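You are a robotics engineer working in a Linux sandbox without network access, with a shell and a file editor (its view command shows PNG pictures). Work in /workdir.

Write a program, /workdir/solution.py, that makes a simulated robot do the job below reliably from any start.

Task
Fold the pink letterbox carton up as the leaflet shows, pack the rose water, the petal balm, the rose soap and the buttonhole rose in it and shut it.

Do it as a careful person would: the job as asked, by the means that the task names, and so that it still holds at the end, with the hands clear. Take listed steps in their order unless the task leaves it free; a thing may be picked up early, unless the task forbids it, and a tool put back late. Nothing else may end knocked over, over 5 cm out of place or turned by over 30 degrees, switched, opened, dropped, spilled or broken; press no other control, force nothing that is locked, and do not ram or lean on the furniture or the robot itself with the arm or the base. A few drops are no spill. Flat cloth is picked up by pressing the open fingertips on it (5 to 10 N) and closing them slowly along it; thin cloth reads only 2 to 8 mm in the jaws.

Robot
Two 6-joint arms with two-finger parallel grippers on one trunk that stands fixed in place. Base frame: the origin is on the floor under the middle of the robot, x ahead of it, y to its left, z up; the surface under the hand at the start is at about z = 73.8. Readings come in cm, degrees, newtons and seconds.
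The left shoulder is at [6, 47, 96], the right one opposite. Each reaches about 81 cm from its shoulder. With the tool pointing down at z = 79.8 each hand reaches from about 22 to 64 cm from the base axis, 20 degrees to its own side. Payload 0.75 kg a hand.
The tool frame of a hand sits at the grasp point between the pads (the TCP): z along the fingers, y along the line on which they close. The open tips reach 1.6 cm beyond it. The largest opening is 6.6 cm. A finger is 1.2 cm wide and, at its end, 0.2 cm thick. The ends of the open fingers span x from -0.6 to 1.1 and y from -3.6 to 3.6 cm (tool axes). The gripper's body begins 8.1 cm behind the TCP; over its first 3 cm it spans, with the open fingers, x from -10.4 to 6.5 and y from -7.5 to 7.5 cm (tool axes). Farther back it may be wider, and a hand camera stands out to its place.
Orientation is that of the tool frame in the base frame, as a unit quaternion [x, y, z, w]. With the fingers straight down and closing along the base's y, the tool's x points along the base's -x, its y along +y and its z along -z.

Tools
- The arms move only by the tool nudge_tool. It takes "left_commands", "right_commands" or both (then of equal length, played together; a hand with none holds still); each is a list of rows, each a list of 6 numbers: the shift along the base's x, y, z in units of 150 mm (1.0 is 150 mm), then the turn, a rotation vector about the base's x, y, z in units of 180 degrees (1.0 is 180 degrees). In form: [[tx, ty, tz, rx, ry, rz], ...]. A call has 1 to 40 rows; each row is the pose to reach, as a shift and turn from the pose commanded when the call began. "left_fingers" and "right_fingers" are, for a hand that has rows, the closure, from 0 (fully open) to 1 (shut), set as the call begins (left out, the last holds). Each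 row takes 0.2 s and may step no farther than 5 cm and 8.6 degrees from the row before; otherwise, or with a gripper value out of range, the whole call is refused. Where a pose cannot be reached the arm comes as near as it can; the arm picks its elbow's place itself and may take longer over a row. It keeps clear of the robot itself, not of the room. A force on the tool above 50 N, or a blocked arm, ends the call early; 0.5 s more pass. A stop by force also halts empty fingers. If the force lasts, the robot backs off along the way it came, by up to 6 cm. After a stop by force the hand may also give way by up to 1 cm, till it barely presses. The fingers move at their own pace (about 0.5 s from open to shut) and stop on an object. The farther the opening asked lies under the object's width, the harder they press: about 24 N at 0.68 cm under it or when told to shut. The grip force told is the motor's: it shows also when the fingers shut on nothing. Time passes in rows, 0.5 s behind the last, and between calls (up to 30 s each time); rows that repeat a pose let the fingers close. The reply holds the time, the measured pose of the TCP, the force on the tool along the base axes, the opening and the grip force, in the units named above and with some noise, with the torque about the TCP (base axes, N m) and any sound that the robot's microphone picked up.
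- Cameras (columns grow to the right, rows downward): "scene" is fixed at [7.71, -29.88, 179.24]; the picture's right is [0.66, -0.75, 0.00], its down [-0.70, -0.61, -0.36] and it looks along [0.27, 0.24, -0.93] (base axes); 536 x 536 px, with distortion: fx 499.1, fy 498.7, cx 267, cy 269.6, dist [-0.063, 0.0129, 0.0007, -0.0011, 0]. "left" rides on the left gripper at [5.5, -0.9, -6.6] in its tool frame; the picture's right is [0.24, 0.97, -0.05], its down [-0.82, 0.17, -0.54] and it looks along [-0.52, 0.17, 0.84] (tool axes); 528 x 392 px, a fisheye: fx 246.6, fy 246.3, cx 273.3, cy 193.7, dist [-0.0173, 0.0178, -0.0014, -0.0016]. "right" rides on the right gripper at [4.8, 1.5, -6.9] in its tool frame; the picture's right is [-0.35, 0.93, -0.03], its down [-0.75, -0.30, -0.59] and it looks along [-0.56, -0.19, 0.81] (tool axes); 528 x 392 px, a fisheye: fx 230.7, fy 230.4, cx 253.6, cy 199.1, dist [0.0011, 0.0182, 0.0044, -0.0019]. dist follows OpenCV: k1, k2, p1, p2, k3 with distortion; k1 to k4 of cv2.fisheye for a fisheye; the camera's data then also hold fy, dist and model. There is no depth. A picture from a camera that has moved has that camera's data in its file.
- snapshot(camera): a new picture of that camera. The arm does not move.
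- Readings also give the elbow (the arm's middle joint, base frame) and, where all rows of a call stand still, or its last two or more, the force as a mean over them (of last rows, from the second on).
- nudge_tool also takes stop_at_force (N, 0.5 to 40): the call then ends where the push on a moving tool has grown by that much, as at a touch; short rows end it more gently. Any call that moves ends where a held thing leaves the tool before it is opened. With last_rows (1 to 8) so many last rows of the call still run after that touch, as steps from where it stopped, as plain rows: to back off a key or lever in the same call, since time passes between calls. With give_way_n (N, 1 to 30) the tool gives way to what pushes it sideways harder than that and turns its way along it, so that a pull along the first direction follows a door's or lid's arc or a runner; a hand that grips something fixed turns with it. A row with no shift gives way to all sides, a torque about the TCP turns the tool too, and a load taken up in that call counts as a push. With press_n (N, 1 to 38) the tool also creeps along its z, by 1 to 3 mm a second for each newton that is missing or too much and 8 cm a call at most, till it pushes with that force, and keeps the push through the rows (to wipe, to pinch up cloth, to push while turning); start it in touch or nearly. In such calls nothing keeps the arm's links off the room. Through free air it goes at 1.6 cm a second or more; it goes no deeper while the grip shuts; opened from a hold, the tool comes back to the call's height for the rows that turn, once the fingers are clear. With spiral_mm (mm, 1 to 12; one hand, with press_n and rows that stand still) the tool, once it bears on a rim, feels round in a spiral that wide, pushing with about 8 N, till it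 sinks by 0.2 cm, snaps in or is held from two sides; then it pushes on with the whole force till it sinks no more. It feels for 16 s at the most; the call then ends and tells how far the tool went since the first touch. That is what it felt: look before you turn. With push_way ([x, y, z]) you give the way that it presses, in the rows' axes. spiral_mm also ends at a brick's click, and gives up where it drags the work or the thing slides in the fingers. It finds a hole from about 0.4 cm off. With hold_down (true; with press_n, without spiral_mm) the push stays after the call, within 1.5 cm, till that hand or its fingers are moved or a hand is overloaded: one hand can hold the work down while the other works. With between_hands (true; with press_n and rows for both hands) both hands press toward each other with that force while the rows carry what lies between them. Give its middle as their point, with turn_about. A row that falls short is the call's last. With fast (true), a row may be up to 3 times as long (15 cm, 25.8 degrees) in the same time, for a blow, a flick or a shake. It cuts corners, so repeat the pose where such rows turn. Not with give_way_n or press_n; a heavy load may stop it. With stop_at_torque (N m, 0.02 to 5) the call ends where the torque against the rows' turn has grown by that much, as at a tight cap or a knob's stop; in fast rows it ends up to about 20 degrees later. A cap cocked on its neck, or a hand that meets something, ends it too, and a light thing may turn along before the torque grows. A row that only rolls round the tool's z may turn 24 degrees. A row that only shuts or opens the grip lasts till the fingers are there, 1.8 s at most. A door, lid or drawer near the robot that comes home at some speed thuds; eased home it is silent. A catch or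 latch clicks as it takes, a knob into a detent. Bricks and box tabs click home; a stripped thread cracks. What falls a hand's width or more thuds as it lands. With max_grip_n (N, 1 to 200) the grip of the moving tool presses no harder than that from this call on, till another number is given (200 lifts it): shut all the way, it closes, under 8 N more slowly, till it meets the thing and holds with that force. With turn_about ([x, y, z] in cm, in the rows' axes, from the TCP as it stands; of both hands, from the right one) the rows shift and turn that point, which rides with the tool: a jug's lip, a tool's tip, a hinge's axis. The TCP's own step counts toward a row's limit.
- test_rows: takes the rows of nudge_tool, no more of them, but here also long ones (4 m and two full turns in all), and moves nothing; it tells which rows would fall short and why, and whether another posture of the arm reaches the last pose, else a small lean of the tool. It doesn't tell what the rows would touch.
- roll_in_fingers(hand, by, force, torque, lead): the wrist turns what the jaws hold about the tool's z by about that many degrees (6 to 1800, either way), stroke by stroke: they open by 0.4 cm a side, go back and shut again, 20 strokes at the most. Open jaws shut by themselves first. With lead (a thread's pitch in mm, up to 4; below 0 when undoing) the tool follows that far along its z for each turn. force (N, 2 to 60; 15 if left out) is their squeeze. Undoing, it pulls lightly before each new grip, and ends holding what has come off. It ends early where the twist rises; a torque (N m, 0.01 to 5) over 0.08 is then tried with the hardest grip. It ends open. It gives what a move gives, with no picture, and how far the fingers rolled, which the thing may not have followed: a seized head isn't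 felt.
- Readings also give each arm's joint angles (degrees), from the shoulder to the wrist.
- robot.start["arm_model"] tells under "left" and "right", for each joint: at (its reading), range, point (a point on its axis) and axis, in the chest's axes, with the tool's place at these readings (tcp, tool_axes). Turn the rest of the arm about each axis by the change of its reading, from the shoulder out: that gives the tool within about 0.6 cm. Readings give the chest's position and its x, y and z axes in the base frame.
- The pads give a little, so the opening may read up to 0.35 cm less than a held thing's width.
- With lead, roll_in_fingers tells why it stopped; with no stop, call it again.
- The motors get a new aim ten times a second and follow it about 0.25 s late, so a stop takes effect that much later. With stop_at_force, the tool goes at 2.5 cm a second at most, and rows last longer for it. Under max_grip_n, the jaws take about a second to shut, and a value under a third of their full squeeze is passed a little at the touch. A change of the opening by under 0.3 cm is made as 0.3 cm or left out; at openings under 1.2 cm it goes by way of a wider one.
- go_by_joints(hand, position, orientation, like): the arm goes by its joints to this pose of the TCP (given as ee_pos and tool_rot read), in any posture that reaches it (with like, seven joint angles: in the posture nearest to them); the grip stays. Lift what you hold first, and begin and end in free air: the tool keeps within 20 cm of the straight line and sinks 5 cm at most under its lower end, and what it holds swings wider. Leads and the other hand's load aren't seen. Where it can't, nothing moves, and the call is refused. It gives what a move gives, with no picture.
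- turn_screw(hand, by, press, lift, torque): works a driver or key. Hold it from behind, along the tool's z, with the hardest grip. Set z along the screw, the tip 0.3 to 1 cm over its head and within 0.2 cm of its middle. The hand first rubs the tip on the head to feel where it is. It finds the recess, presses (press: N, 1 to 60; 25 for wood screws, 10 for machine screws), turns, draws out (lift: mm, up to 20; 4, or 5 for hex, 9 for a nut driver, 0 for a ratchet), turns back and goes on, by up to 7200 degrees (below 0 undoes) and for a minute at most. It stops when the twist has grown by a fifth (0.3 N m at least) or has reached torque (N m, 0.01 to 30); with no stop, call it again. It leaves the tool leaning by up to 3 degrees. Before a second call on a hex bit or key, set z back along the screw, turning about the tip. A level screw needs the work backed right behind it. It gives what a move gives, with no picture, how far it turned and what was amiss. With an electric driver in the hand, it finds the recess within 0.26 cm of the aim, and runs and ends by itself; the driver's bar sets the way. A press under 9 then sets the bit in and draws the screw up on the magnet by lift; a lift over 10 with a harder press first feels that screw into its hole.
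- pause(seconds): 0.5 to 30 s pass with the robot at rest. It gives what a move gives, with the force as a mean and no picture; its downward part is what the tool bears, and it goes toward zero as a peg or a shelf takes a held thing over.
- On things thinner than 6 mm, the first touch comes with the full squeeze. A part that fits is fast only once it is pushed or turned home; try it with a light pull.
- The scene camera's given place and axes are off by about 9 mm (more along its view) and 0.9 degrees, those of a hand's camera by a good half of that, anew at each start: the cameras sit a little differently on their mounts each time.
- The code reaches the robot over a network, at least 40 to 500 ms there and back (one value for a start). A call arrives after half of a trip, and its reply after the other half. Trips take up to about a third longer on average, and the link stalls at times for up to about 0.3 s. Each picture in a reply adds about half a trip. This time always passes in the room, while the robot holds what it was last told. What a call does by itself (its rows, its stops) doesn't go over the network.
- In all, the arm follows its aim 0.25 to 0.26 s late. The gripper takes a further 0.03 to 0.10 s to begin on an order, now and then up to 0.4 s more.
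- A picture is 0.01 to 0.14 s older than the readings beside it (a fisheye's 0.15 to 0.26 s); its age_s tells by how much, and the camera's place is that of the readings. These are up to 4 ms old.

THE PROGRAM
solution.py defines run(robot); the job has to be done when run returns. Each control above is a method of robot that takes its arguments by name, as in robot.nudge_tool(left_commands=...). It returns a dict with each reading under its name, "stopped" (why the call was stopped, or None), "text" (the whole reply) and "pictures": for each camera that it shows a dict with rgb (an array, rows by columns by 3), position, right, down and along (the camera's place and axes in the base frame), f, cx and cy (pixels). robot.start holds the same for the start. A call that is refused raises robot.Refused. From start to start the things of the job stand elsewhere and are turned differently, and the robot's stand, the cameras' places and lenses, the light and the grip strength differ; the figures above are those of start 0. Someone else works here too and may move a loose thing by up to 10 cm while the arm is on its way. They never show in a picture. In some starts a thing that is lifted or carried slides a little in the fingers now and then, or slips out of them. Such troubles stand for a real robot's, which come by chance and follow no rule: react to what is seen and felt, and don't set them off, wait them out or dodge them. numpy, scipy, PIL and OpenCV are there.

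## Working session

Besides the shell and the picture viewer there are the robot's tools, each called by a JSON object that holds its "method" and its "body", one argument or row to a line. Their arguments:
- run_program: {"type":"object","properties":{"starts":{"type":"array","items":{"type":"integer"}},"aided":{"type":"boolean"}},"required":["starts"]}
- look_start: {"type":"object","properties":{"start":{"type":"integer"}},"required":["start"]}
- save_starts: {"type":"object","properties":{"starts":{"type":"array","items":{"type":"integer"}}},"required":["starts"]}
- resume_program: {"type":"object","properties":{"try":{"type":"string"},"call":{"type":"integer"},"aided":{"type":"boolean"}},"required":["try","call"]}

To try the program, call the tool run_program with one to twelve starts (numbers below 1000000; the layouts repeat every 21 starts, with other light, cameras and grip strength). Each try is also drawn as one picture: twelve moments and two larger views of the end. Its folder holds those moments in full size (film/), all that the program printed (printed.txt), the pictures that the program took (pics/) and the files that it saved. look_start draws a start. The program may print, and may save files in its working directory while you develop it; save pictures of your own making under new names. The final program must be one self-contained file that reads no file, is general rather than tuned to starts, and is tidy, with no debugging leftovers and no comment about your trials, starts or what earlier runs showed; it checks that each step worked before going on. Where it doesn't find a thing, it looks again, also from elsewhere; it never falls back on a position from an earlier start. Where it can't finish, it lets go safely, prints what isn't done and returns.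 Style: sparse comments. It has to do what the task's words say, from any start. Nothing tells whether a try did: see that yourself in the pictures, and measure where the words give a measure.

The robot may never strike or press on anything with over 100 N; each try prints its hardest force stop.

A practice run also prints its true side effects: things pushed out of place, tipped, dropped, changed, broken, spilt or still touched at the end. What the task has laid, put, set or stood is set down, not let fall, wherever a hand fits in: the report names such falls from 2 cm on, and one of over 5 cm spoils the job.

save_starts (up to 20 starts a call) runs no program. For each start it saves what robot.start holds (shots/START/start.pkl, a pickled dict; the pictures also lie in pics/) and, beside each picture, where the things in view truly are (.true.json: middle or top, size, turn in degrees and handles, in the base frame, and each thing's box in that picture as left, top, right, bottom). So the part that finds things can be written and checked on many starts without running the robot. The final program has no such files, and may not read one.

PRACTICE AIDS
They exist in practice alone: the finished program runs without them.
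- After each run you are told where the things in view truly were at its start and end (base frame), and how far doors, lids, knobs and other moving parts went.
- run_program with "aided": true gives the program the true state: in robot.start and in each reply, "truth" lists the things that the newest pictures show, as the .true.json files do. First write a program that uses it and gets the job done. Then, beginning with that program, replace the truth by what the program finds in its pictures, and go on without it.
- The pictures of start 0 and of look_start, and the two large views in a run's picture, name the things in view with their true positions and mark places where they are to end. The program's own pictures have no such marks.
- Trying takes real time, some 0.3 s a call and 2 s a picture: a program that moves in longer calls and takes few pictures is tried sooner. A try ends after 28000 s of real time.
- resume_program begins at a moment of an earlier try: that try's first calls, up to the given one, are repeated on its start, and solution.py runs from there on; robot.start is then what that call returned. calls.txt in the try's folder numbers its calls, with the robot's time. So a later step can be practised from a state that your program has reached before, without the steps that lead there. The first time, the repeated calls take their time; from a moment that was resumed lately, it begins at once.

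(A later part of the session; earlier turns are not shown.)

{"method": "run_program", "body": {
  "starts": [2102,2104,2106,2108,2109,2110,2112,2113,2114,2115,2117,2118]
}}

```text
start 2102: the program ran to its end; ended at 1030 s after 421 calls; force stops 0; side effects: none; picture: runs/104_start2102/film.png
truly, at the start (base frame, cm): pink letterbox carton middle [42.8, 0.6, 74.7], turned 142.0 degrees; rose water middle [31.5, 31.8, 75.8], turned -146.0 degrees; pink letterbox carton inside top [42.7, 0.5, 74.9], turned 142.0 degrees; petal balm middle [44.8, 26.7, 75.7], turned 89.0 degrees; rose soap middle [26.9, -43.3, 75.6], turned 26.0 degrees; buttonhole rose middle [43.1, -35.9, 77.1], turned -128.0 degrees; pink letterbox carton lid middle [29.9, -16.1, 74.7], turned to 0.0 degrees (shut 90.0, open 0.0); pink letterbox carton right side middle [32.7, 8.5, 74.7], turned to 0.0 degrees (shut 90.0, open 0.0); pink letterbox carton back wall middle [36.2, -8.0, 74.7], turned to -0.0 degrees (shut 90.0, open 0.0); pink letterbox carton left lid wing middle [39.0, -23.5, 74.7], turned to 0.0 degrees (shut 90.0, open 0.0); pink letterbox carton lid flap middle [23.9, -23.9, 74.7], turned to 0.0 degrees (shut 90.0, open 0.0); pink letterbox carton right back ear middle [26.1, -0.1, 74.7], turned to 0.0 degrees (shut 90.0, open 0.0); pink letterbox carton right lid wing middle [20.4, -9.2, 74.7], turned to 0.0 degrees (shut 90.0, open 0.0); pink letterbox carton left back ear middle [46.4, -15.7, 74.7], turned to 0.0 degrees (shut 90.0, open 0.0); pink letterbox carton right front ear middle [39.3, 17.0, 74.7], turned to -0.0 degrees (shut 90.0, open 0.0); pink letterbox carton front wall middle [49.4, 9.2, 74.7], turned to -0.0 degrees (shut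 90.0, open 0.0)
truly, at the end (base frame, cm): pink letterbox carton middle [43.3, 0.4, 74.7], turned 170.0 degrees; pink letterbox carton wall top middle [44.6, 8.2, 80.0], turned to 91.8 degrees (shut 90.0, open 0.0); pink letterbox carton front wall middle [44.7, 8.5, 77.4], turned to 89.5 degrees (shut 90.0, open 0.0); pink letterbox carton inner wall middle [44.6, 7.8, 77.4], turned to 87.4 degrees (shut 90.0, open 0.0); pink letterbox carton lid flap middle [44.5, 7.3, 77.5], turned to 86.4 degrees (shut 90.0, open 0.0); pink letterbox carton back wall middle [42.0, -7.7, 77.4], turned to 87.7 degrees (shut 90.0, open 0.0); pink letterbox carton lid middle [43.2, -0.3, 79.9], turned to 93.4 degrees (shut 90.0, open 0.0); pink letterbox carton right lid wing middle [33.9, 1.6, 77.8], turned to 97.2 degrees (shut 90.0, open 0.0); pink letterbox carton left side middle [53.3, -1.3, 77.4], turned to 89.7 degrees (shut 90.0, open 0.0); pink letterbox carton right side middle [33.3, 2.1, 77.4], turned to 89.7 degrees (shut 90.0, open 0.0); leaflet middle [74.4, -13.1, 87.8], turned -110.0 degrees
truly, parts that move: pink letterbox carton lid turns from 90 (shut) to 0 (open) degrees: 0 at the start, -0.1 to 93.4 on the way, 93.4 at the end; pink letterbox carton right side turns from 90 (shut) to 0 (open) degrees: 0 at the start, 0 to 159.4 on the way, 89.7 at the end; pink letterbox carton back wall turns from 90 (shut) to 0 (open) degrees: -0 at the start, -0.2 to 90.3 on the way, 87.7 at the end; pink letterbox carton left lid wing turns from 90 (shut) to 0 (open) degrees: 0 at the start, -0.2 to 171.7 on the way, 99.1 at the end; pink letterbox carton lid flap turns from 90 (shut) to 0 (open) degrees: 0 at the start, -19 to 122.7 on the way, 86.4 at the end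; pink letterbox carton right back ear turns from 90 (shut) to 0 (open) degrees: 0 at the start, -73.3 to 149.7 on the way, 89.4 at the end; pink letterbox carton right lid wing turns from 90 (shut) to 0 (open) degrees: 0 at the start, 0 to 168.9 on the way, 97.2 at the end; pink letterbox carton left back ear turns from 90 (shut) to 0 (open) degrees: 0 at the start, -69.1 to 156.6 on the way, 89.4 at the end
The carton is folded, packed and shut.

start 2104: the program ran to its end; ended at 1075 s after 410 calls; force stops 0; side effects: none; picture: runs/104_start2104/film.png
truly, at the start (base frame, cm): pink letterbox carton middle [46.2, 5.0, 75.1], turned 179.0 degrees; rose water middle [35.2, 42.7, 76.1], turned -135.0 degrees; pink letterbox carton inside top [46.2, 4.9, 75.2], turned 179.0 degrees; petal balm middle [41.8, 27.6, 76.1], turned -15.0 degrees; rose soap middle [38.8, -44.6, 76.0], turned -132.0 degrees; buttonhole rose middle [50.9, -31.4, 77.5], turned -83.0 degrees; pink letterbox carton right lid wing middle [34.0, -16.2, 75.1], turned to 0.0 degrees (shut 90.0, open 0.0); pink letterbox carton right front ear middle [33.6, 16.1, 75.1], turned to -0.0 degrees (shut 90.0, open 0.0); pink letterbox carton right back ear middle [33.2, -5.4, 75.1], turned to 0.0 degrees (shut 90.0, open 0.0); pink letterbox carton right side middle [33.4, 5.3, 75.1], turned to 0.0 degrees (shut 90.0, open 0.0); pink letterbox carton lid middle [45.7, -16.1, 75.1], turned to 0.0 degrees (shut 90.0, open 0.0); pink letterbox carton front wall middle [46.4, 15.8, 75.1], turned to -0.0 degrees (shut 90.0, open 0.0); pink letterbox carton back wall middle [46.0, -5.8, 75.1], turned to -0.0 degrees (shut 90.0, open 0.0); pink letterbox carton wall top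 middle [46.5, 18.8, 75.1], turned to -0.0 degrees (shut 90.0, open 0.0); pink letterbox carton inner wall middle [46.6, 21.8, 75.1], turned to -0.0 degrees (shut 90.0, open 0.0); pink letterbox carton lid flap middle [45.5, -25.9, 75.1], turned to 0.0 degrees (shut 90.0, open 0.0)
truly, at the end (base frame, cm): pink letterbox carton middle [43.1, 0.6, 75.1], turned 171.0 degrees; pink letterbox carton wall top middle [44.3, 8.3, 80.4], turned to 91.9 degrees (shut 90.0, open 0.0); pink letterbox carton front wall middle [44.3, 8.7, 77.7], turned to 89.5 degrees (shut 90.0, open 0.0); pink letterbox carton inner wall middle [44.2, 8.0, 77.7], turned to 87.3 degrees (shut 90.0, open 0.0); pink letterbox carton lid flap middle [44.1, 7.6, 77.5], turned to 86.3 degrees (shut 90.0, open 0.0); pink letterbox carton back wall middle [41.8, -7.5, 77.7], turned to 88.8 degrees (shut 90.0, open 0.0); pink letterbox carton lid middle [43.0, 0.0, 80.0], turned to 93.7 degrees (shut 90.0, open 0.0); pink letterbox carton right lid wing middle [33.7, 1.7, 78.0], turned to 97.6 degrees (shut 90.0, open 0.0); pink letterbox carton left side middle [53.1, -1.0, 77.7], turned to 89.6 degrees (shut 90.0, open 0.0); pink letterbox carton right side middle [33.0, 2.1, 77.7], turned to 89.7 degrees (shut 90.0, open 0.0); leaflet middle [78.3, 5.5, 88.2], turned -95.0 degrees
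truly, parts that move: pink letterbox carton right lid wing turns from 90 (shut) to 0 (open) degrees: 0 at the start, 0 to 169.5 on the way, 97.6 at the end; pink letterbox carton right front ear turns from 90 (shut) to 0 (open) degrees: -0 at the start, -68 to 148.1 on the way, 89.6 at the end; pink letterbox carton right back ear turns from 90 (shut) to 0 (open) degrees: 0 at the start, -74.1 to 154.1 on the way, 89.5 at the end; pink letterbox carton right side turns from 90 (shut) to 0 (open) degrees: 0 at the start, 0 to 159.6 on the way, 89.7 at the end; pink letterbox carton lid turns from 90 (shut) to 0 (open) degrees: 0 at the start, 0 to 93.7 on the way, 93.7 at the end; pink letterbox carton front wall turns from 90 (shut) to 0 (open) degrees: -0 at the start, -0 to 90.3 on the way, 89.5 at the end; pink letterbox carton back wall turns from 90 (shut) to 0 (open) degrees: -0 at the start, -0.2 to 90.2 on the way, 88.8 at the end; pink letterbox carton wall top turns from 90 (shut) to 0 (open) degrees: -0 at the start, -0 to 97.5 on the way, 91.9 at the end
The carton is folded, packed and shut.

start 2106: the program ran to its end; ended at 980 s after 433 calls; force stops 0; side effects: none; picture: runs/104_start2106/film.png
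truly, at the start (base frame, cm): pink letterbox carton middle [43.1, -16.2, 75.0], turned -5.0 degrees; rose water middle [67.7, 18.5, 76.1], turned 51.0 degrees; pink letterbox carton inside top [43.1, -16.1, 75.1], turned -5.0 degrees; petal balm middle [27.4, -35.7, 76.1], turned -78.0 degrees; rose soap middle [33.7, 18.3, 75.9], turned -154.0 degrees; buttonhole rose middle [40.9, -50.9, 77.4], turned -90.0 degrees; pink letterbox carton left lid wing middle [33.4, 6.3, 75.0], turned to 0.0 degrees (shut 90.0, open 0.0); pink letterbox carton lid middle [45.1, 4.8, 75.0], turned to 0.0 degrees (shut 90.0, open 0.0); pink letterbox carton left back ear middle [31.3, -4.3, 75.0], turned to 0.0 degrees (shut 90.0, open 0.0); pink letterbox carton back wall middle [44.1, -5.4, 75.0], turned to -0.0 degrees (shut 90.0, open 0.0); pink letterbox carton lid flap middle [46.0, 14.6, 75.0], turned to 0.0 degrees (shut 90.0, open 0.0); pink letterbox carton inner wall middle [41.5, -32.9, 75.0], turned to -0.0 degrees (shut 90.0, open 0.0); pink letterbox carton left front ear middle [29.3, -25.7, 75.0], turned to -0.0 degrees (shut 90.0, open 0.0); pink letterbox carton wall top middle [41.7, -30.0, 75.0], turned to -0.0 degrees (shut 90.0, open 0.0); pink letterbox carton front wall middle [42.0, -27.0, 75.0], turned to -0.0 degrees (shut 90.0, open 0.0); pink letterbox carton left side middle [30.3, -15.0, 75.0], turned to 0.0 degrees (shut 90.0, open 0.0)
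truly, at the end (base frame, cm): pink letterbox carton wall top middle [44.1, -8.6, 80.3], turned to 91.3 degrees (shut 90.0, open 0.0); pink letterbox carton lid flap middle [44.0, -7.8, 78.3], turned to 88.1 degrees (shut 90.0, open 0.0); pink letterbox carton front wall middle [44.1, -8.9, 77.7], turned to 89.5 degrees (shut 90.0, open 0.0); pink letterbox carton inner wall middle [44.0, -8.2, 77.7], turned to 87.9 degrees (shut 90.0, open 0.0); pink letterbox carton lid middle [42.9, -0.1, 80.4], turned to 91.5 degrees (shut 90.0, open 0.0); pink letterbox carton back wall middle [41.9, 7.4, 77.7], turned to 87.6 degrees (shut 90.0, open 0.0); pink letterbox carton left back ear middle [34.8, 5.9, 77.7], turned to 90.5 degrees (shut 90.0, open 0.0); pink letterbox carton left lid wing middle [33.5, -1.8, 78.4], turned to 93.2 degrees (shut 90.0, open 0.0); pink letterbox carton right side middle [53.1, 0.6, 77.7], turned to 89.6 degrees (shut 90.0, open 0.0); pink letterbox carton left side middle [33.0, -2.2, 77.7], turned to 89.6 degrees (shut 90.0, open 0.0); leaflet middle [70.6, -25.4, 88.1], turned -102.0 degrees
truly, parts that move: pink letterbox carton left lid wing turns from 90 (shut) to 0 (open) degrees: 0 at the start, -0.4 to 162.5 on the way, 93.2 at the end; pink letterbox carton lid turns from 90 (shut) to 0 (open) degrees: 0 at the start, -0.2 to 91.5 on the way, 91.5 at the end; pink letterbox carton left back ear turns from 90 (shut) to 0 (open) degrees: 0 at the start, -73.3 to 158.2 on the way, 90.5 at the end; pink letterbox carton back wall turns from 90 (shut) to 0 (open) degrees: -0 at the start, -0.2 to 90.5 on the way, 87.6 at the end; pink letterbox carton lid flap turns from 90 (shut) to 0 (open) degrees: 0 at the start, -17.7 to 122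 on the way, 88.1 at the end; pink letterbox carton inner wall turns from 90 (shut) to 0 (open) degrees: -0 at the start, -0 to 106.8 on the way, 87.9 at the end; pink letterbox carton left front ear turns from 90 (shut) to 0 (open) degrees: -0 at the start, -66.9 to 148.7 on the way, 89.6 at the end; pink letterbox carton wall top turns from 90 (shut) to 0 (open) degrees: -0 at the start, -0 to 97.9 on the way, 91.3 at the end
The carton is folded, packed and shut.

start 2108: the program ran to its end; ended at 960 s after 417 calls; force stops 0; side effects: none; picture: runs/104_start2108/film.png
truly, at the start (base frame, cm): pink letterbox carton middle [44.7, -16.4, 75.0], turned 42.0 degrees; rose water middle [30.3, -37.9, 76.1], turned -108.0 degrees; pink letterbox carton inside top [44.6, -16.2, 75.1], turned 42.0 degrees; petal balm middle [71.2, 18.6, 76.1], turned -24.0 degrees; rose soap middle [54.5, 38.4, 76.0], turned 159.0 degrees; buttonhole rose middle [41.5, -48.6, 77.4], turned -125.0 degrees; pink letterbox carton right lid wing middle [39.1, 7.4, 75.0], turned to 0.0 degrees (shut 90.0, open 0.0); pink letterbox carton lid middle [30.6, -0.7, 75.0], turned to -0.0 degrees (shut 90.0, open 0.0); pink letterbox carton lid flap middle [24.0, 6.6, 75.0], turned to -0.0 degrees (shut 90.0, open 0.0); pink letterbox carton right back ear middle [47.0, 0.2, 75.0], turned to 0.0 degrees (shut 90.0, open 0.0); pink letterbox carton left side middle [35.2, -24.9, 75.0], turned to 0.0 degrees (shut 90.0, open 0.0); pink letterbox carton back wall middle [37.5, -8.3, 75.0], turned to -0.0 degrees (shut 90.0, open 0.0); pink letterbox carton left front ear middle [42.4, -32.9, 75.0], turned to -0.0 degrees (shut 90.0, open 0.0); pink letterbox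 carton left back ear middle [28.0, -16.9, 75.0], turned to 0.0 degrees (shut 90.0, open 0.0); pink letterbox carton left lid wing middle [21.6, -8.3, 75.0], turned to 0.0 degrees (shut 90.0, open 0.0); pink letterbox carton front wall middle [52.0, -24.4, 75.0], turned to -0.0 degrees (shut 90.0, open 0.0)
truly, at the end (base frame, cm): pink letterbox carton wall top middle [43.6, -8.0, 80.3], turned to 91.8 degrees (shut 90.0, open 0.0); pink letterbox carton front wall middle [43.7, -8.3, 77.6], turned to 89.5 degrees (shut 90.0, open 0.0); pink letterbox carton lid flap middle [43.5, -7.1, 77.9], turned to 87.0 degrees (shut 90.0, open 0.0); pink letterbox carton inner wall middle [43.6, -7.6, 77.6], turned to 87.4 degrees (shut 90.0, open 0.0); pink letterbox carton back wall middle [41.0, 7.9, 77.6], turned to 87.7 degrees (shut 90.0, open 0.0); pink letterbox carton lid middle [42.2, 0.5, 80.2], turned to 92.8 degrees (shut 90.0, open 0.0); pink letterbox carton right side middle [52.4, 1.5, 77.6], turned to 89.7 degrees (shut 90.0, open 0.0); pink letterbox carton left lid wing middle [32.9, -1.4, 78.2], turned to 96.3 degrees (shut 90.0, open 0.0); pink letterbox carton left side middle [32.3, -1.9, 77.6], turned to 89.7 degrees (shut 90.0, open 0.0); leaflet middle [81.4, -26.6, 88.1], turned -91.0 degrees
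truly, parts that move: pink letterbox carton right lid wing turns from 90 (shut) to 0 (open) degrees: 0 at the start, -0.1 to 170.1 on the way, 98.1 at the end; pink letterbox carton lid turns from 90 (shut) to 0 (open) degrees: -0 at the start, -0 to 92.8 on the way, 92.8 at the end; pink letterbox carton lid flap turns from 90 (shut) to 0 (open) degrees: -0 at the start, -16.9 to 122 on the way, 87 at the end; pink letterbox carton right back ear turns from 90 (shut) to 0 (open) degrees: 0 at the start, -69.4 to 156.5 on the way, 89.7 at the end; pink letterbox carton left side turns from 90 (shut) to 0 (open) degrees: 0 at the start, 0 to 159.8 on the way, 89.7 at the end; pink letterbox carton back wall turns from 90 (shut) to 0 (open) degrees: -0 at the start, -0.2 to 90.3 on the way, 87.7 at the end; pink letterbox carton left front ear turns from 90 (shut) to 0 (open) degrees: -0 at the start, -67.6 to 148.7 on the way, 89.6 at the end; pink letterbox carton left back ear turns from 90 (shut) to 0 (open) degrees: 0 at the start, -74.5 to 157 on the way, 89.8 at the end
The carton is folded, packed and shut.

start 2109: the program ran to its end; ended at 1051 s after 416 calls; force stops 0; side effects: none; picture: runs/104_start2109/film.png
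truly, at the start (base frame, cm): pink letterbox carton middle [42.8, -3.1, 74.4], turned 163.0 degrees; rose water middle [53.6, 34.4, 75.5], turned -56.0 degrees; pink letterbox carton inside top [42.7, -3.2, 74.5], turned 163.0 degrees; petal balm middle [45.5, -41.1, 75.3], turned 11.0 degrees; rose soap middle [30.5, 31.4, 75.3], turned 170.0 degrees; buttonhole rose middle [58.3, -35.6, 77.0], turned -98.0 degrees; pink letterbox carton right front ear middle [33.6, 10.9, 74.4], turned to -0.0 degrees (shut 90.0, open 0.0); pink letterbox carton right back ear middle [27.4, -9.7, 74.4], turned to 0.0 degrees (shut 90.0, open 0.0); pink letterbox carton right lid wing middle [25.4, -20.2, 74.4], turned to 0.0 degrees (shut 90.0, open 0.0); pink letterbox carton right side middle [30.5, 0.6, 74.4], turned to 0.0 degrees (shut 90.0, open 0.0); pink letterbox carton back wall middle [39.7, -13.4, 74.4], turned to -0.0 degrees (shut 90.0, open 0.0); pink letterbox carton wall top middle [46.8, 10.2, 74.4], turned to -0.0 degrees (shut 90.0, open 0.0); pink letterbox carton inner wall middle [47.6, 13.0, 74.4], turned to -0.0 degrees (shut 90.0, open 0.0); pink letterbox carton front wall middle [45.9, 7.3, 74.4], turned to -0.0 degrees (shut 90.0, open 0.0); pink letterbox carton lid middle [36.7, -23.3, 74.4], turned to 0.0 degrees (shut 90.0, open 0.0); pink letterbox carton lid flap middle [33.9, -32.7, 74.4], turned to 0.0 degrees (shut 90.0, open 0.0)
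truly, at the end (base frame, cm): pink letterbox carton wall top middle [43.9, 8.3, 79.7], turned to 85.2 degrees (shut 90.0, open 0.0); pink letterbox carton front wall middle [44.0, 8.7, 77.0], turned to 89.5 degrees (shut 90.0, open 0.0); pink letterbox carton inner wall middle [43.9, 7.9, 77.1], turned to 94.0 degrees (shut 90.0, open 0.0); pink letterbox carton back wall middle [41.9, -7.6, 77.0], turned to 89.1 degrees (shut 90.0, open 0.0); pink letterbox carton lid middle [42.9, 0.0, 79.4], turned to 92.9 degrees (shut 90.0, open 0.0); pink letterbox carton right lid wing middle [33.5, 1.4, 77.3], turned to 96.4 degrees (shut 90.0, open 0.0); pink letterbox carton left side middle [53.0, -0.8, 77.0], turned to 89.6 degrees (shut 90.0, open 0.0); pink letterbox carton right side middle [32.9, 1.8, 77.0], turned to 89.5 degrees (shut 90.0, open 0.0); leaflet middle [78.2, 9.5, 87.5], turned -83.0 degrees
truly, parts that move: pink letterbox carton right front ear turns from 90 (shut) to 0 (open) degrees: -0 at the start, -66.4 to 150 on the way, 89.6 at the end; pink letterbox carton right back ear turns from 90 (shut) to 0 (open) degrees: 0 at the start, -73.2 to 154.6 on the way, 89.6 at the end; pink letterbox carton right lid wing turns from 90 (shut) to 0 (open) degrees: 0 at the start, 0 to 167.1 on the way, 96.4 at the end; pink letterbox carton right side turns from 90 (shut) to 0 (open) degrees: 0 at the start, 0 to 159.4 on the way, 89.5 at the end; pink letterbox carton back wall turns from 90 (shut) to 0 (open) degrees: -0 at the start, -0.2 to 90.5 on the way, 89.1 at the end; pink letterbox carton wall top turns from 90 (shut) to 0 (open) degrees: -0 at the start, -0 to 88.7 on the way, 85.2 at the end; pink letterbox carton inner wall turns from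 90 (shut) to 0 (open) degrees: -0 at the start, -0 to 118.9 on the way, 94 at the end; pink letterbox carton front wall turns from 90 (shut) to 0 (open) degrees: -0 at the start, -0 to 90.5 on the way, 89.5 at the end
The carton is folded, packed and shut.

start 2110: the program ran to its end; ended at 1020 s after 445 calls; force stops 0; side effects: none; picture: runs/104_start2110/film.png
truly, at the start (base frame, cm): pink letterbox carton middle [43.3, -1.1, 74.7], turned 153.0 degrees; rose water middle [41.2, 27.4, 76.0], turned 32.0 degrees; pink letterbox carton inside top [43.3, -1.2, 74.9], turned 153.0 degrees; petal balm middle [29.0, -39.1, 75.7], turned 140.0 degrees; rose soap middle [62.8, 21.4, 75.7], turned 11.0 degrees; buttonhole rose middle [50.7, -40.7, 77.4], turned -74.0 degrees; pink letterbox carton lid middle [33.8, -19.9, 74.7], turned to 0.0 degrees (shut 90.0, open 0.0); pink letterbox carton back wall middle [38.4, -10.7, 74.7], turned to -0.0 degrees (shut 90.0, open 0.0); pink letterbox carton right lid wing middle [23.2, -14.9, 74.7], turned to 0.0 degrees (shut 90.0, open 0.0); pink letterbox carton right side middle [31.9, 4.8, 74.7], turned to 0.0 degrees (shut 90.0, open 0.0); pink letterbox carton right back ear middle [27.1, -4.8, 74.7], turned to 0.0 degrees (shut 90.0, open 0.0); pink letterbox carton lid flap middle [29.3, -28.7, 74.7], turned to 0.0 degrees (shut 90.0, open 0.0); pink letterbox carton right front ear middle [36.8, 14.3, 74.7], turned to -0.0 degrees (shut 90.0, open 0.0); pink letterbox carton left lid wing middle [44.1, -25.5, 74.7], turned to 0.0 degrees (shut 90.0, open 0.0); pink letterbox carton left back ear middle [49.9, -16.4, 74.7], turned to 0.0 degrees (shut 90.0, open 0.0); pink letterbox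 carton front wall middle [48.3, 8.6, 74.7], turned to -0.0 degrees (shut 90.0, open 0.0)
truly, at the end (base frame, cm): pink letterbox carton middle [42.5, -0.1, 74.7], turned 171.0 degrees; pink letterbox carton wall top middle [43.7, 7.6, 80.0], turned to 91.0 degrees (shut 90.0, open 0.0); pink letterbox carton front wall middle [43.8, 8.0, 77.4], turned to 89.5 degrees (shut 90.0, open 0.0); pink letterbox carton inner wall middle [43.7, 7.3, 77.4], turned to 88.2 degrees (shut 90.0, open 0.0); pink letterbox carton lid flap middle [43.6, 6.8, 77.4], turned to 86.0 degrees (shut 90.0, open 0.0); pink letterbox carton right front ear middle [36.6, 8.8, 77.4], turned to 89.6 degrees (shut 90.0, open 0.0); pink letterbox carton lid middle [42.4, -0.8, 79.8], turned to 93.7 degrees (shut 90.0, open 0.0); pink letterbox carton back wall middle [41.2, -8.3, 77.4], turned to 87.7 degrees (shut 90.0, open 0.0); pink letterbox carton right lid wing middle [33.0, 1.0, 77.8], turned to 93.6 degrees (shut 90.0, open 0.0); pink letterbox carton left side middle [52.6, -1.7, 77.4], turned to 89.6 degrees (shut 90.0, open 0.0); pink letterbox carton right side middle [32.5, 1.5, 77.4], turned to 89.7 degrees (shut 90.0, open 0.0); leaflet middle [76.0, -6.0, 87.9], turned -110.0 degrees
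truly, parts that move: pink letterbox carton lid turns from 90 (shut) to 0 (open) degrees: 0 at the start, -0.1 to 93.7 on the way, 93.7 at the end; pink letterbox carton back wall turns from 90 (shut) to 0 (open) degrees: -0 at the start, -0.4 to 90.5 on the way, 87.7 at the end; pink letterbox carton right lid wing turns from 90 (shut) to 0 (open) degrees: 0 at the start, 0 to 162.9 on the way, 93.6 at the end; pink letterbox carton right side turns from 90 (shut) to 0 (open) degrees: 0 at the start, 0 to 159.3 on the way, 89.7 at the end; pink letterbox carton right back ear turns from 90 (shut) to 0 (open) degrees: 0 at the start, -73.1 to 160.7 on the way, 92.3 at the end; pink letterbox carton lid flap turns from 90 (shut) to 0 (open) degrees: 0 at the start, -17.2 to 120.8 on the way, 86 at the end; pink letterbox carton right front ear turns from 90 (shut) to 0 (open) degrees: -0 at the start, -67 to 149.1 on the way, 89.6 at the end; pink letterbox carton left lid wing turns from 90 (shut) to 0 (open) degrees: 0 at the start, 0 to 165.9 on the way, 95.3 at the end
The carton is folded, packed and shut.

start 2112: the program ran to its end; ended at 1230 s after 522 calls; force stops 1, the hardest at 50 N; side effects: none; picture: runs/104_start2112/film.png
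truly, at the start (base frame, cm): pink letterbox carton middle [41.9, 7.8, 74.6], turned 175.0 degrees; rose water middle [33.0, -41.8, 75.7], turned -172.0 degrees; pink letterbox carton inside top [41.9, 7.7, 74.7], turned 175.0 degrees; petal balm middle [43.8, 39.6, 75.6], turned 111.0 degrees; rose soap middle [33.0, 40.1, 75.6], turned -65.0 degrees; buttonhole rose middle [54.4, -24.3, 76.6], turned -95.0 degrees; pink letterbox carton right lid wing middle [28.5, -12.6, 74.6], turned to 0.0 degrees (shut 90.0, open 0.0); pink letterbox carton right back ear middle [28.3, -1.8, 74.6], turned to 0.0 degrees (shut 90.0, open 0.0); pink letterbox carton right front ear middle [30.1, 19.6, 74.6], turned to -0.0 degrees (shut 90.0, open 0.0); pink letterbox carton wall top middle [43.1, 21.6, 74.6], turned to -0.0 degrees (shut 90.0, open 0.0); pink letterbox carton inner wall middle [43.3, 24.5, 74.6], turned to -0.0 degrees (shut 90.0, open 0.0); pink letterbox carton front wall middle [42.8, 18.6, 74.6], turned to -0.0 degrees (shut 90.0, open 0.0); pink letterbox carton lid middle [40.2, -13.2, 74.6], turned to 0.0 degrees (shut 90.0, open 0.0); pink letterbox carton back wall middle [41.1, -3.0, 74.6], turned to -0.0 degrees (shut 90.0, open 0.0); pink letterbox carton right side middle [29.2, 8.9, 74.6], turned to 0.0 degrees (shut 90.0, open 0.0); pink letterbox carton lid flap middle [39.4, -23.0, 74.6], turned to 0.0 degrees (shut 90.0, open 0.0)
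truly, at the end (base frame, cm): pink letterbox carton wall top middle [43.7, 8.2, 79.9], turned to 90.8 degrees (shut 90.0, open 0.0); pink letterbox carton front wall middle [43.8, 8.5, 77.2], turned to 89.5 degrees (shut 90.0, open 0.0); pink letterbox carton inner wall middle [43.7, 7.8, 77.3], turned to 88.4 degrees (shut 90.0, open 0.0); pink letterbox carton lid flap middle [43.6, 7.3, 77.3], turned to 86.3 degrees (shut 90.0, open 0.0); pink letterbox carton back wall middle [41.5, -7.8, 77.2], turned to 87.8 degrees (shut 90.0, open 0.0); pink letterbox carton lid middle [42.5, -0.3, 79.7], turned to 93.5 degrees (shut 90.0, open 0.0); pink letterbox carton right lid wing middle [33.1, 1.3, 77.7], turned to 95.2 degrees (shut 90.0, open 0.0); pink letterbox carton left side middle [52.7, -1.1, 77.2], turned to 89.6 degrees (shut 90.0, open 0.0); pink letterbox carton right side middle [32.6, 1.8, 77.2], turned to 89.6 degrees (shut 90.0, open 0.0); leaflet middle [72.4, 10.4, 87.7], turned -85.0 degrees
truly, parts that move: pink letterbox carton right lid wing turns from 90 (shut) to 0 (open) degrees: 0 at the start, -0.3 to 165.3 on the way, 95.2 at the end; pink letterbox carton right back ear turns from 90 (shut) to 0 (open) degrees: 0 at the start, -74.3 to 159 on the way, 91.2 at the end; pink letterbox carton right front ear turns from 90 (shut) to 0 (open) degrees: -0 at the start, -67.4 to 146.4 on the way, 89.6 at the end; pink letterbox carton wall top turns from 90 (shut) to 0 (open) degrees: -0 at the start, -0.7 to 97.1 on the way, 90.8 at the end; pink letterbox carton inner wall turns from 90 (shut) to 0 (open) degrees: -0 at the start, -0.6 to 110.6 on the way, 88.4 at the end; pink letterbox carton front wall turns from 90 (shut) to 0 (open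) degrees: -0 at the start, -0 to 90.9 on the way, 89.5 at the end; pink letterbox carton lid turns from 90 (shut) to 0 (open) degrees: 0 at the start, -0.1 to 93.5 on the way, 93.5 at the end; pink letterbox carton back wall turns from 90 (shut) to 0 (open) degrees: -0 at the start, -0.7 to 89.2 on the way, 87.8 at the end
lift the front wall: the jaws shut to 0.0 cm
raise the back wall: the jaws shut to 0.0 cm
raise the back wall: stopped in row 1 (left hand): the force on the tool passed its limit at 50 N (the readings are from after the stop); the commanded pose is now the measured one
The carton is folded, packed and shut.

start 2113: the program ran to its end; ended at 1028 s after 473 calls; force stops 0; side effects: none; picture: runs/104_start2113/film.png
truly, at the start (base frame, cm): pink letterbox carton middle [41.9, 3.8, 74.9], turned -169.0 degrees; rose water middle [43.1, -36.2, 76.2], turned -99.0 degrees; pink letterbox carton inside top [41.9, 3.6, 75.1], turned -169.0 degrees; petal balm middle [59.2, 27.6, 76.1], turned 40.0 degrees; rose soap middle [26.5, 28.4, 75.8], turned -141.0 degrees; buttonhole rose middle [57.6, -31.2, 77.6], turned -117.0 degrees; pink letterbox carton inner wall middle [38.7, 20.2, 74.9], turned to -0.0 degrees (shut 90.0, open 0.0); pink letterbox carton wall top middle [39.3, 17.4, 74.9], turned to -0.0 degrees (shut 90.0, open 0.0); pink letterbox carton front wall middle [39.8, 14.4, 74.9], turned to -0.0 degrees (shut 90.0, open 0.0); pink letterbox carton right lid wing middle [34.4, -19.5, 74.9], turned to 0.0 degrees (shut 90.0, open 0.0); pink letterbox carton lid middle [45.9, -17.0, 74.9], turned to -0.0 degrees (shut 90.0, open 0.0); pink letterbox carton right front ear middle [27.3, 11.9, 74.9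], turned to -0.0 degrees (shut 90.0, open 0.0); pink letterbox carton right back ear middle [31.3, -9.2, 74.9], turned to 0.0 degrees (shut 90.0, open 0.0); pink letterbox carton back wall middle [43.9, -6.8, 74.9], turned to -0.0 degrees (shut 90.0, open 0.0); pink letterbox carton left front ear middle [52.4, 16.8, 74.9], turned to -0.0 degrees (shut 90.0, open 0.0); pink letterbox carton lid flap middle [47.7, -26.6, 74.9], turned to -0.0 degrees (shut 90.0, open 0.0)
truly, at the end (base frame, cm): pink letterbox carton wall top middle [43.8, 8.1, 80.2], turned to 91.9 degrees (shut 90.0, open 0.0); pink letterbox carton front wall middle [43.9, 8.5, 77.6], turned to 89.5 degrees (shut 90.0, open 0.0); pink letterbox carton inner wall middle [43.8, 7.8, 77.6], turned to 87.3 degrees (shut 90.0, open 0.0); pink letterbox carton lid flap middle [43.7, 7.3, 77.4], turned to 85.2 degrees (shut 90.0, open 0.0); pink letterbox carton back wall middle [41.4, -7.8, 77.6], turned to 87.8 degrees (shut 90.0, open 0.0); pink letterbox carton lid middle [42.6, -0.3, 79.9], turned to 94.6 degrees (shut 90.0, open 0.0); pink letterbox carton left side middle [52.7, -1.1, 77.6], turned to 89.7 degrees (shut 90.0, open 0.0); pink letterbox carton right lid wing middle [33.1, 1.3, 77.9], turned to 93.4 degrees (shut 90.0, open 0.0); pink letterbox carton right side middle [32.6, 1.9, 77.6], turned to 89.7 degrees (shut 90.0, open 0.0); leaflet middle [72.9, 0.6, 88.1], turned -80.0 degrees
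truly, parts that move: pink letterbox carton inner wall turns from 90 (shut) to 0 (open) degrees: -0 at the start, -0 to 104.1 on the way, 87.3 at the end; pink letterbox carton wall top turns from 90 (shut) to 0 (open) degrees: -0 at the start, -0 to 98.1 on the way, 91.9 at the end; pink letterbox carton front wall turns from 90 (shut) to 0 (open) degrees: -0 at the start, -0 to 90.5 on the way, 89.5 at the end; pink letterbox carton right lid wing turns from 90 (shut) to 0 (open) degrees: 0 at the start, -0.4 to 163.5 on the way, 93.4 at the end; pink letterbox carton lid turns from 90 (shut) to 0 (open) degrees: -0 at the start, -0 to 94.6 on the way, 94.6 at the end; pink letterbox carton right front ear turns from 90 (shut) to 0 (open) degrees: -0 at the start, -67.1 to 149.3 on the way, 89.6 at the end; pink letterbox carton right back ear turns from 90 (shut) to 0 (open) degrees: 0 at the start, -74.4 to 159.4 on the way, 90.5 at the end; pink letterbox carton back wall turns from 90 (shut) to 0 (open) degrees: -0 at the start, -0.3 to 87.8 on the way, 87.8 at the end
make room: stopped in row 7 (right hand): the held thing left the tool; the commanded pose is now the measured one
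make room: stopped in row 7 (right hand): the held thing left the tool; the commanded pose is now the measured one
The carton is folded, packed and shut.

start 2114: the program ran to its end; ended at 1107 s after 430 calls; force stops 0; side effects: none; picture: runs/104_start2114/film.png
truly, at the start (base frame, cm): pink letterbox carton middle [42.5, 0.4, 74.3], turned -178.0 degrees; rose water middle [43.6, 39.8, 75.5], turned 146.0 degrees; pink letterbox carton inside top [42.5, 0.3, 74.5], turned -178.0 degrees; petal balm middle [62.7, 25.8, 75.4], turned -16.0 degrees; rose soap middle [39.6, -45.1, 75.3], turned 66.0 degrees; buttonhole rose middle [39.2, -37.1, 76.2], turned 78.0 degrees; pink letterbox carton inner wall middle [41.9, 17.2, 74.3], turned to -0.0 degrees (shut 90.0, open 0.0); pink letterbox carton wall top middle [42.0, 14.2, 74.3], turned to -0.0 degrees (shut 90.0, open 0.0); pink letterbox carton front wall middle [42.1, 11.2, 74.3], turned to -0.0 degrees (shut 90.0, open 0.0); pink letterbox carton right front ear middle [29.3, 10.7, 74.3], turned to -0.0 degrees (shut 90.0, open 0.0); pink letterbox carton right lid wing middle [31.5, -21.4, 74.3], turned to 0.0 degrees (shut 90.0, open 0.0); pink letterbox carton lid middle [43.2, -20.7, 74.3], turned to 0.0 degrees (shut 90.0, open 0.0); pink letterbox carton left front ear middle [54.9, 11.6, 74.3], turned to -0.0 degrees (shut 90.0, open 0.0); pink letterbox carton right back ear middle [30.1, -10.8, 74.3], turned to 0.0 degrees (shut 90.0, open 0.0); pink letterbox carton back wall middle [42.9, -10.4, 74.3], turned to -0.0 degrees (shut 90.0, open 0.0); pink letterbox carton right side middle [29.7, 0.0, 74.3], turned to 0.0 degrees (shut 90.0, open 0.0)
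truly, at the end (base frame, cm): pink letterbox carton wall top middle [43.5, 7.8, 79.6], turned to 91.0 degrees (shut 90.0, open 0.0); pink letterbox carton lid flap middle [43.4, 7.0, 77.7], turned to 88.2 degrees (shut 90.0, open 0.0); pink letterbox carton front wall middle [43.5, 8.2, 77.0], turned to 89.5 degrees (shut 90.0, open 0.0); pink letterbox carton inner wall middle [43.4, 7.5, 77.0], turned to 88.3 degrees (shut 90.0, open 0.0); pink letterbox carton back wall middle [41.2, -8.1, 77.0], turned to 87.6 degrees (shut 90.0, open 0.0); pink letterbox carton lid middle [42.3, -0.6, 79.8], turned to 91.4 degrees (shut 90.0, open 0.0); pink letterbox carton right lid wing middle [32.8, 1.1, 77.7], turned to 93.9 degrees (shut 90.0, open 0.0); pink letterbox carton left side middle [52.4, -1.4, 77.0], turned to 89.6 degrees (shut 90.0, open 0.0); pink letterbox carton right side middle [32.3, 1.5, 77.0], turned to 89.6 degrees (shut 90.0, open 0.0); leaflet middle [75.5, -9.0, 87.5], turned -87.0 degrees
truly, parts that move: pink letterbox carton inner wall turns from 90 (shut) to 0 (open) degrees: -0 at the start, -0 to 110.6 on the way, 88.3 at the end; pink letterbox carton wall top turns from 90 (shut) to 0 (open) degrees: -0 at the start, -0 to 98.1 on the way, 91 at the end; pink letterbox carton front wall turns from 90 (shut) to 0 (open) degrees: -0 at the start, -0 to 90.5 on the way, 89.5 at the end; pink letterbox carton right front ear turns from 90 (shut) to 0 (open) degrees: -0 at the start, -68.1 to 147.5 on the way, 89.6 at the end; pink letterbox carton right lid wing turns from 90 (shut) to 0 (open) degrees: 0 at the start, -0.1 to 163 on the way, 93.9 at the end; pink letterbox carton lid turns from 90 (shut) to 0 (open) degrees: 0 at the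 start, -0.1 to 91.4 on the way, 91.4 at the end; pink letterbox carton left front ear turns from 90 (shut) to 0 (open) degrees: -0 at the start, -61.7 to 150.3 on the way, 89.6 at the end; pink letterbox carton right back ear turns from 90 (shut) to 0 (open) degrees: 0 at the start, -72.5 to 165.5 on the way, 90.2 at the end
The carton is folded, packed and shut.

start 2115: the program ran to its end; ended at 1013 s after 435 calls; force stops 0; side effects: none; picture: runs/104_start2115/film.png
truly, at the start (base frame, cm): pink letterbox carton middle [41.9, -0.3, 73.9], turned -159.0 degrees; rose water middle [38.0, 29.8, 75.0], turned -14.0 degrees; pink letterbox carton inside top [41.9, -0.4, 74.0], turned -159.0 degrees; petal balm middle [35.1, 39.8, 75.0], turned 62.0 degrees; rose soap middle [61.5, -33.2, 74.9], turned 167.0 degrees; buttonhole rose middle [48.0, -44.7, 76.7], turned -100.0 degrees; pink letterbox carton inner wall middle [35.9, 15.4, 73.9], turned to -0.0 degrees (shut 90.0, open 0.0); pink letterbox carton wall top middle [36.9, 12.6, 73.9], turned to -0.0 degrees (shut 90.0, open 0.0); pink letterbox carton front wall middle [38.0, 9.8, 73.9], turned to -0.0 degrees (shut 90.0, open 0.0); pink letterbox carton right front ear middle [26.1, 5.2, 73.9], turned to -0.0 degrees (shut 90.0, open 0.0); pink letterbox carton right back ear middle [33.8, -14.9, 73.9], turned to 0.0 degrees (shut 90.0, open 0.0); pink letterbox carton right side middle [29.9, -4.8, 73.9], turned to 0.0 degrees (shut 90.0, open 0.0); pink letterbox carton left front ear middle [50.0, 14.3, 73.9], turned to -0.0 degrees (shut 90.0, open 0.0); pink letterbox carton right lid wing middle [38.6, -24.5, 73.9], turned to 0.0 degrees (shut 90.0, open 0.0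); pink letterbox carton back wall middle [45.7, -10.4, 73.9], turned to -0.0 degrees (shut 90.0, open 0.0); pink letterbox carton lid middle [49.4, -20.0, 73.9], turned to 0.0 degrees (shut 90.0, open 0.0)
truly, at the end (base frame, cm): pink letterbox carton wall top middle [43.3, 7.9, 79.2], turned to 92.2 degrees (shut 90.0, open 0.0); pink letterbox carton front wall middle [43.4, 8.2, 76.6], turned to 89.5 degrees (shut 90.0, open 0.0); pink letterbox carton inner wall middle [43.3, 7.5, 76.6], turned to 87.0 degrees (shut 90.0, open 0.0); pink letterbox carton lid flap middle [43.2, 7.1, 76.3], turned to 85.1 degrees (shut 90.0, open 0.0); pink letterbox carton back wall middle [40.5, -8.0, 76.6], turned to 87.8 degrees (shut 90.0, open 0.0); pink letterbox carton lid middle [41.8, -0.5, 78.9], turned to 94.7 degrees (shut 90.0, open 0.0); pink letterbox carton right lid wing middle [32.5, 1.4, 76.8], turned to 94.8 degrees (shut 90.0, open 0.0); pink letterbox carton left side middle [52.0, -1.6, 76.6], turned to 89.7 degrees (shut 90.0, open 0.0); pink letterbox carton right side middle [32.0, 2.0, 76.6], turned to 89.7 degrees (shut 90.0, open 0.0); leaflet middle [75.6, -7.4, 87.0], turned -89.0 degrees
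truly, parts that move: pink letterbox carton inner wall turns from 90 (shut) to 0 (open) degrees: -0 at the start, -0.4 to 104.6 on the way, 87 at the end; pink letterbox carton wall top turns from 90 (shut) to 0 (open) degrees: -0 at the start, -0 to 98.3 on the way, 92.2 at the end; pink letterbox carton front wall turns from 90 (shut) to 0 (open) degrees: -0 at the start, -0 to 90.8 on the way, 89.5 at the end; pink letterbox carton right front ear turns from 90 (shut) to 0 (open) degrees: -0 at the start, -66.5 to 148.6 on the way, 89.6 at the end; pink letterbox carton right back ear turns from 90 (shut) to 0 (open) degrees: 0 at the start, -73.4 to 156 on the way, 89.5 at the end; pink letterbox carton right side turns from 90 (shut) to 0 (open) degrees: 0 at the start, 0 to 159.4 on the way, 89.7 at the end; pink letterbox carton left front ear turns from 90 (shut) to 0 (open) degrees: -0 at the start, -63.3 to 149.2 on the way, 89.6 at the end; pink letterbox carton right lid wing turns from 90 (shut) to 0 (open) degrees: 0 at the start, 0 to 165.2 on the way, 94.8 at the end
lift the front wall: the jaws shut to 0.0 cm
The carton is folded, packed and shut.

start 2117: the program ran to its end; ended at 1324 s after 614 calls; force stops 10, the hardest at 56 N; side effects: none; picture: runs/104_start2117/film.png
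truly, at the start (base frame, cm): pink letterbox carton middle [41.4, -0.9, 75.0], turned 161.0 degrees; rose water middle [65.5, 27.5, 76.1], turned -113.0 degrees; pink letterbox carton inside top [41.3, -1.0, 75.2], turned 161.0 degrees; petal balm middle [44.8, 22.6, 76.1], turned -112.0 degrees; rose soap middle [29.9, -48.7, 76.0], turned -95.0 degrees; buttonhole rose middle [54.7, -30.8, 77.7], turned -64.0 degrees; pink letterbox carton right front ear middle [32.7, 13.4, 75.0], turned to -0.0 degrees (shut 90.0, open 0.0); pink letterbox carton right side middle [29.2, 3.2, 75.0], turned to 0.0 degrees (shut 90.0, open 0.0); pink letterbox carton back wall middle [37.9, -11.1, 75.0], turned to -0.0 degrees (shut 90.0, open 0.0); pink letterbox carton front wall middle [44.9, 9.4, 75.0], turned to -0.0 degrees (shut 90.0, open 0.0); pink letterbox carton lid middle [34.6, -20.9, 75.0], turned to 0.0 degrees (shut 90.0, open 0.0); pink letterbox carton wall top middle [45.8, 12.2, 75.0], turned to -0.0 degrees (shut 90.0, open 0.0); pink letterbox carton right back ear middle [25.8, -7.0, 75.0], turned to 0.0 degrees (shut 90.0, open 0.0); pink letterbox carton right lid wing middle [23.4, -17.5, 75.0], turned to 0.0 degrees (shut 90.0, open 0.0); pink letterbox carton inner wall middle [46.7, 15.0, 75.0], turned to -0.0 degrees (shut 90.0, open 0.0); pink letterbox carton lid flap middle [31.5, -30.2, 75.0], turned to 0.0 degrees (shut 90.0, open 0.0)
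truly, at the end (base frame, cm): pink letterbox carton wall top middle [43.7, 7.3, 80.4], turned to 80.4 degrees (shut 90.0, open 0.0); pink letterbox carton front wall middle [43.8, 7.6, 77.7], turned to 89.5 degrees (shut 90.0, open 0.0); pink letterbox carton inner wall middle [43.7, 6.9, 77.8], turned to 98.7 degrees (shut 90.0, open 0.0); pink letterbox carton lid flap middle [43.6, 6.6, 77.8], turned to 89.4 degrees (shut 90.0, open 0.0); pink letterbox carton right front ear middle [36.6, 8.4, 77.7], turned to 89.6 degrees (shut 90.0, open 0.0); pink letterbox carton lid middle [42.4, -0.9, 80.1], turned to 90.9 degrees (shut 90.0, open 0.0); pink letterbox carton back wall middle [41.2, -8.5, 77.7], turned to 90.3 degrees (shut 90.0, open 0.0); pink letterbox carton right lid wing middle [33.1, 0.9, 78.1], turned to 95.4 degrees (shut 90.0, open 0.0); pink letterbox carton left side middle [52.5, -2.1, 77.7], turned to 89.3 degrees (shut 90.0, open 0.0); pink letterbox carton right side middle [32.4, 1.2, 77.7], turned to 89.3 degrees (shut 90.0, open 0.0); leaflet middle [76.9, -3.6, 88.1], turned -87.0 degrees
truly, parts that move: pink letterbox carton right front ear turns from 90 (shut) to 0 (open) degrees: -0 at the start, -67.7 to 148.8 on the way, 89.6 at the end; pink letterbox carton right side turns from 90 (shut) to 0 (open) degrees: 0 at the start, -0.1 to 159.6 on the way, 89.3 at the end; pink letterbox carton back wall turns from 90 (shut) to 0 (open) degrees: -0 at the start, -1.2 to 90.5 on the way, 90.3 at the end; pink letterbox carton front wall turns from 90 (shut) to 0 (open) degrees: -0 at the start, -0 to 90.6 on the way, 89.5 at the end; pink letterbox carton lid turns from 90 (shut) to 0 (open) degrees: 0 at the start, -0.2 to 90.9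 on the way, 90.9 at the end; pink letterbox carton wall top turns from 90 (shut) to 0 (open) degrees: -0 at the start, -0 to 84 on the way, 80.4 at the end; pink letterbox carton right back ear turns from 90 (shut) to 0 (open) degrees: 0 at the start, -73.9 to 152.7 on the way, 89.8 at the end; pink letterbox carton right lid wing turns from 90 (shut) to 0 (open) degrees: 0 at the start, 0 to 165.9 on the way, 95.4 at the end
slide the carton into reach: stopped in row 11 (right hand): the force on the tool passed its limit at 53 N (the readings are from after the stop); the commanded pose is now the measured one
slide the carton into reach: stopped in row 14 (right hand): the force on the tool passed its limit at 50 N (the readings are from after the stop); the commanded pose is now the measured one
slide the carton into reach: stopped in row 14 (right hand): the force on the tool passed its limit at 50 N (the readings are from after the stop); the commanded pose is now the measured one
slide the carton into reach: stopped in row 11 (right hand): the force on the tool passed its limit at 50 N (the readings are from after the stop); the commanded pose is now the measured one
slide the carton into reach: stopped in row 14 (right hand): the force on the tool passed its limit at 50 N (the readings are from after the stop); the commanded pose is now the measured one
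slide the carton into reach: stopped in row 17 (right hand): the force on the tool passed its limit at 50 N (the readings are from after the stop); the commanded pose is now the measured one
slide the carton into reach: stopped in row 11 (right hand): the force on the tool passed its limit at 55 N (the readings are from after the stop); the commanded pose is now the measured one
slide the carton into reach: stopped in row 11 (right hand): the force on the tool passed its limit at 53 N (the readings are from after the stop); the commanded pose is now the measured one
slide the carton into reach: stopped in row 11 (right hand): the force on the tool passed its limit at 54 N (the readings are from after the stop); the commanded pose is now the measured one
slide the carton into reach: stopped in row 12 (right hand): the force on the tool passed its limit at 56 N (the readings are from after the stop); the commanded pose is now the measured one
The carton is folded, packed and shut.

start 2118: the program ran to its end; ended at 1070 s after 474 calls; force stops 0; side effects: none; picture: runs/104_start2118/film.png
truly, at the start (base frame, cm): pink letterbox carton middle [43.1, 5.2, 73.4], turned 168.0 degrees; rose water middle [54.3, 25.4, 74.4], turned -127.0 degrees; pink letterbox carton inside top [43.1, 5.0, 73.5], turned 168.0 degrees; petal balm middle [46.7, 34.1, 74.5], turned -74.0 degrees; rose soap middle [41.2, -40.8, 74.4], turned 105.0 degrees; buttonhole rose middle [53.7, -44.0, 75.4], turned -76.0 degrees; pink letterbox carton lid flap middle [36.8, -25.1, 73.4], turned to 0.0 degrees (shut 90.0, open 0.0); pink letterbox carton lid middle [38.8, -15.5, 73.4], turned to -0.0 degrees (shut 90.0, open 0.0); pink letterbox carton left lid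 wing middle [50.2, -18.2, 73.4], turned to 0.0 degrees (shut 90.0, open 0.0); pink letterbox carton right lid wing middle [27.2, -13.4, 73.4], turned to 0.0 degrees (shut 90.0, open 0.0); pink letterbox carton back wall middle [40.9, -5.4, 73.4], turned to -0.0 degrees (shut 90.0, open 0.0); pink letterbox carton right side middle [30.6, 7.8, 73.4], turned to 0.0 degrees (shut 90.0, open 0.0); pink letterbox carton right front ear middle [32.8, 18.3, 73.4], turned to -0.0 degrees (shut 90.0, open 0.0); pink letterbox carton left back ear middle [53.5, -8.0, 73.4], turned to 0.0 degrees (shut 90.0, open 0.0); pink letterbox carton front wall middle [45.3, 15.8, 73.4], turned to -0.0 degrees (shut 90.0, open 0.0); pink letterbox carton right back ear middle [28.4, -2.7, 73.4], turned to 0.0 degrees (shut 90.0, open 0.0)
truly, at the end (base frame, cm): pink letterbox carton wall top middle [44.3, 7.4, 78.7], turned to 90.3 degrees (shut 90.0, open 0.0); pink letterbox carton front wall middle [44.4, 7.7, 76.0], turned to 89.5 degrees (shut 90.0, open 0.0); pink letterbox carton lid flap middle [44.2, 6.6, 76.4], turned to 87.2 degrees (shut 90.0, open 0.0); pink letterbox carton inner wall middle [44.3, 7.0, 76.1], turned to 89.0 degrees (shut 90.0, open 0.0); pink letterbox carton back wall middle [41.7, -8.5, 76.0], turned to 87.7 degrees (shut 90.0, open 0.0); pink letterbox carton lid middle [43.0, -1.0, 78.6], turned to 92.5 degrees (shut 90.0, open 0.0); pink letterbox carton right lid wing middle [33.6, 0.8, 76.6], turned to 94.9 degrees (shut 90.0, open 0.0); pink letterbox carton left side middle [53.1, -2.0, 76.0], turned to 89.5 degrees (shut 90.0, open 0.0); pink letterbox carton right side middle [33.0, 1.3, 76.0], turned to 89.6 degrees (shut 90.0, open 0.0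); leaflet middle [75.7, 3.2, 86.5], turned -94.0 degrees
truly, parts that move: pink letterbox carton lid flap turns from 90 (shut) to 0 (open) degrees: 0 at the start, -16.8 to 121.7 on the way, 87.2 at the end; pink letterbox carton lid turns from 90 (shut) to 0 (open) degrees: -0 at the start, -0.1 to 92.6 on the way, 92.5 at the end; pink letterbox carton left lid wing turns from 90 (shut) to 0 (open) degrees: 0 at the start, 0 to 169.3 on the way, 97.5 at the end; pink letterbox carton right lid wing turns from 90 (shut) to 0 (open) degrees: 0 at the start, 0 to 164.8 on the way, 94.9 at the end; pink letterbox carton back wall turns from 90 (shut) to 0 (open) degrees: -0 at the start, -1 to 90.5 on the way, 87.7 at the end; pink letterbox carton right side turns from 90 (shut) to 0 (open) degrees: 0 at the start, 0 to 159.4 on the way, 89.6 at the end; pink letterbox carton right front ear turns from 90 (shut) to 0 (open) degrees: -0 at the start, -67.5 to 150.9 on the way, 89.6 at the end; pink letterbox carton left back ear turns from 90 (shut) to 0 (open) degrees: 0 at the start, -66.4 to 153.9 on the way, 89.5 at the end
pack: the rose soap is not where it seemed
pack: the rose soap is not where it seemed
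The carton is folded, packed and shut.
```

```bash
cd /workdir; cp solution.py dev/clean104.py; ls runs/104_start2117 runs/104_start2117/pics | head -20; grep -n -i "click" runs/104_start21{17,09,02}/calls.txt | cut -c1-200 | head; sed -n 1,3p runs/104_start2117/calls.txt | cut -c1-300; grep -n pause runs/104_start21*/calls.txt | cut -d: -f1 | uniq -c
```

```text
runs/104_start2117:
calls.txt
film
film.png
pics
printed.txt
solution.py

runs/104_start2117/pics:
000_left.json
000_left.png
000_right.json
000_right.png
000_scene.json
000_scene.png
003_scene.json
003_scene.png
005_left.json
005_left.png
008_left.json
1 1.8 s go_by_joints
2 3.5 s go_by_joints
3 3.7 s snapshot
      1 runs/104_start2109/calls.txt
      6 runs/104_start2110/calls.txt
      6 runs/104_start2112/calls.txt
      6 runs/104_start2114/calls.txt
      1 runs/104_start2117/calls.txt
      6 runs/104_start2118/calls.txt
```

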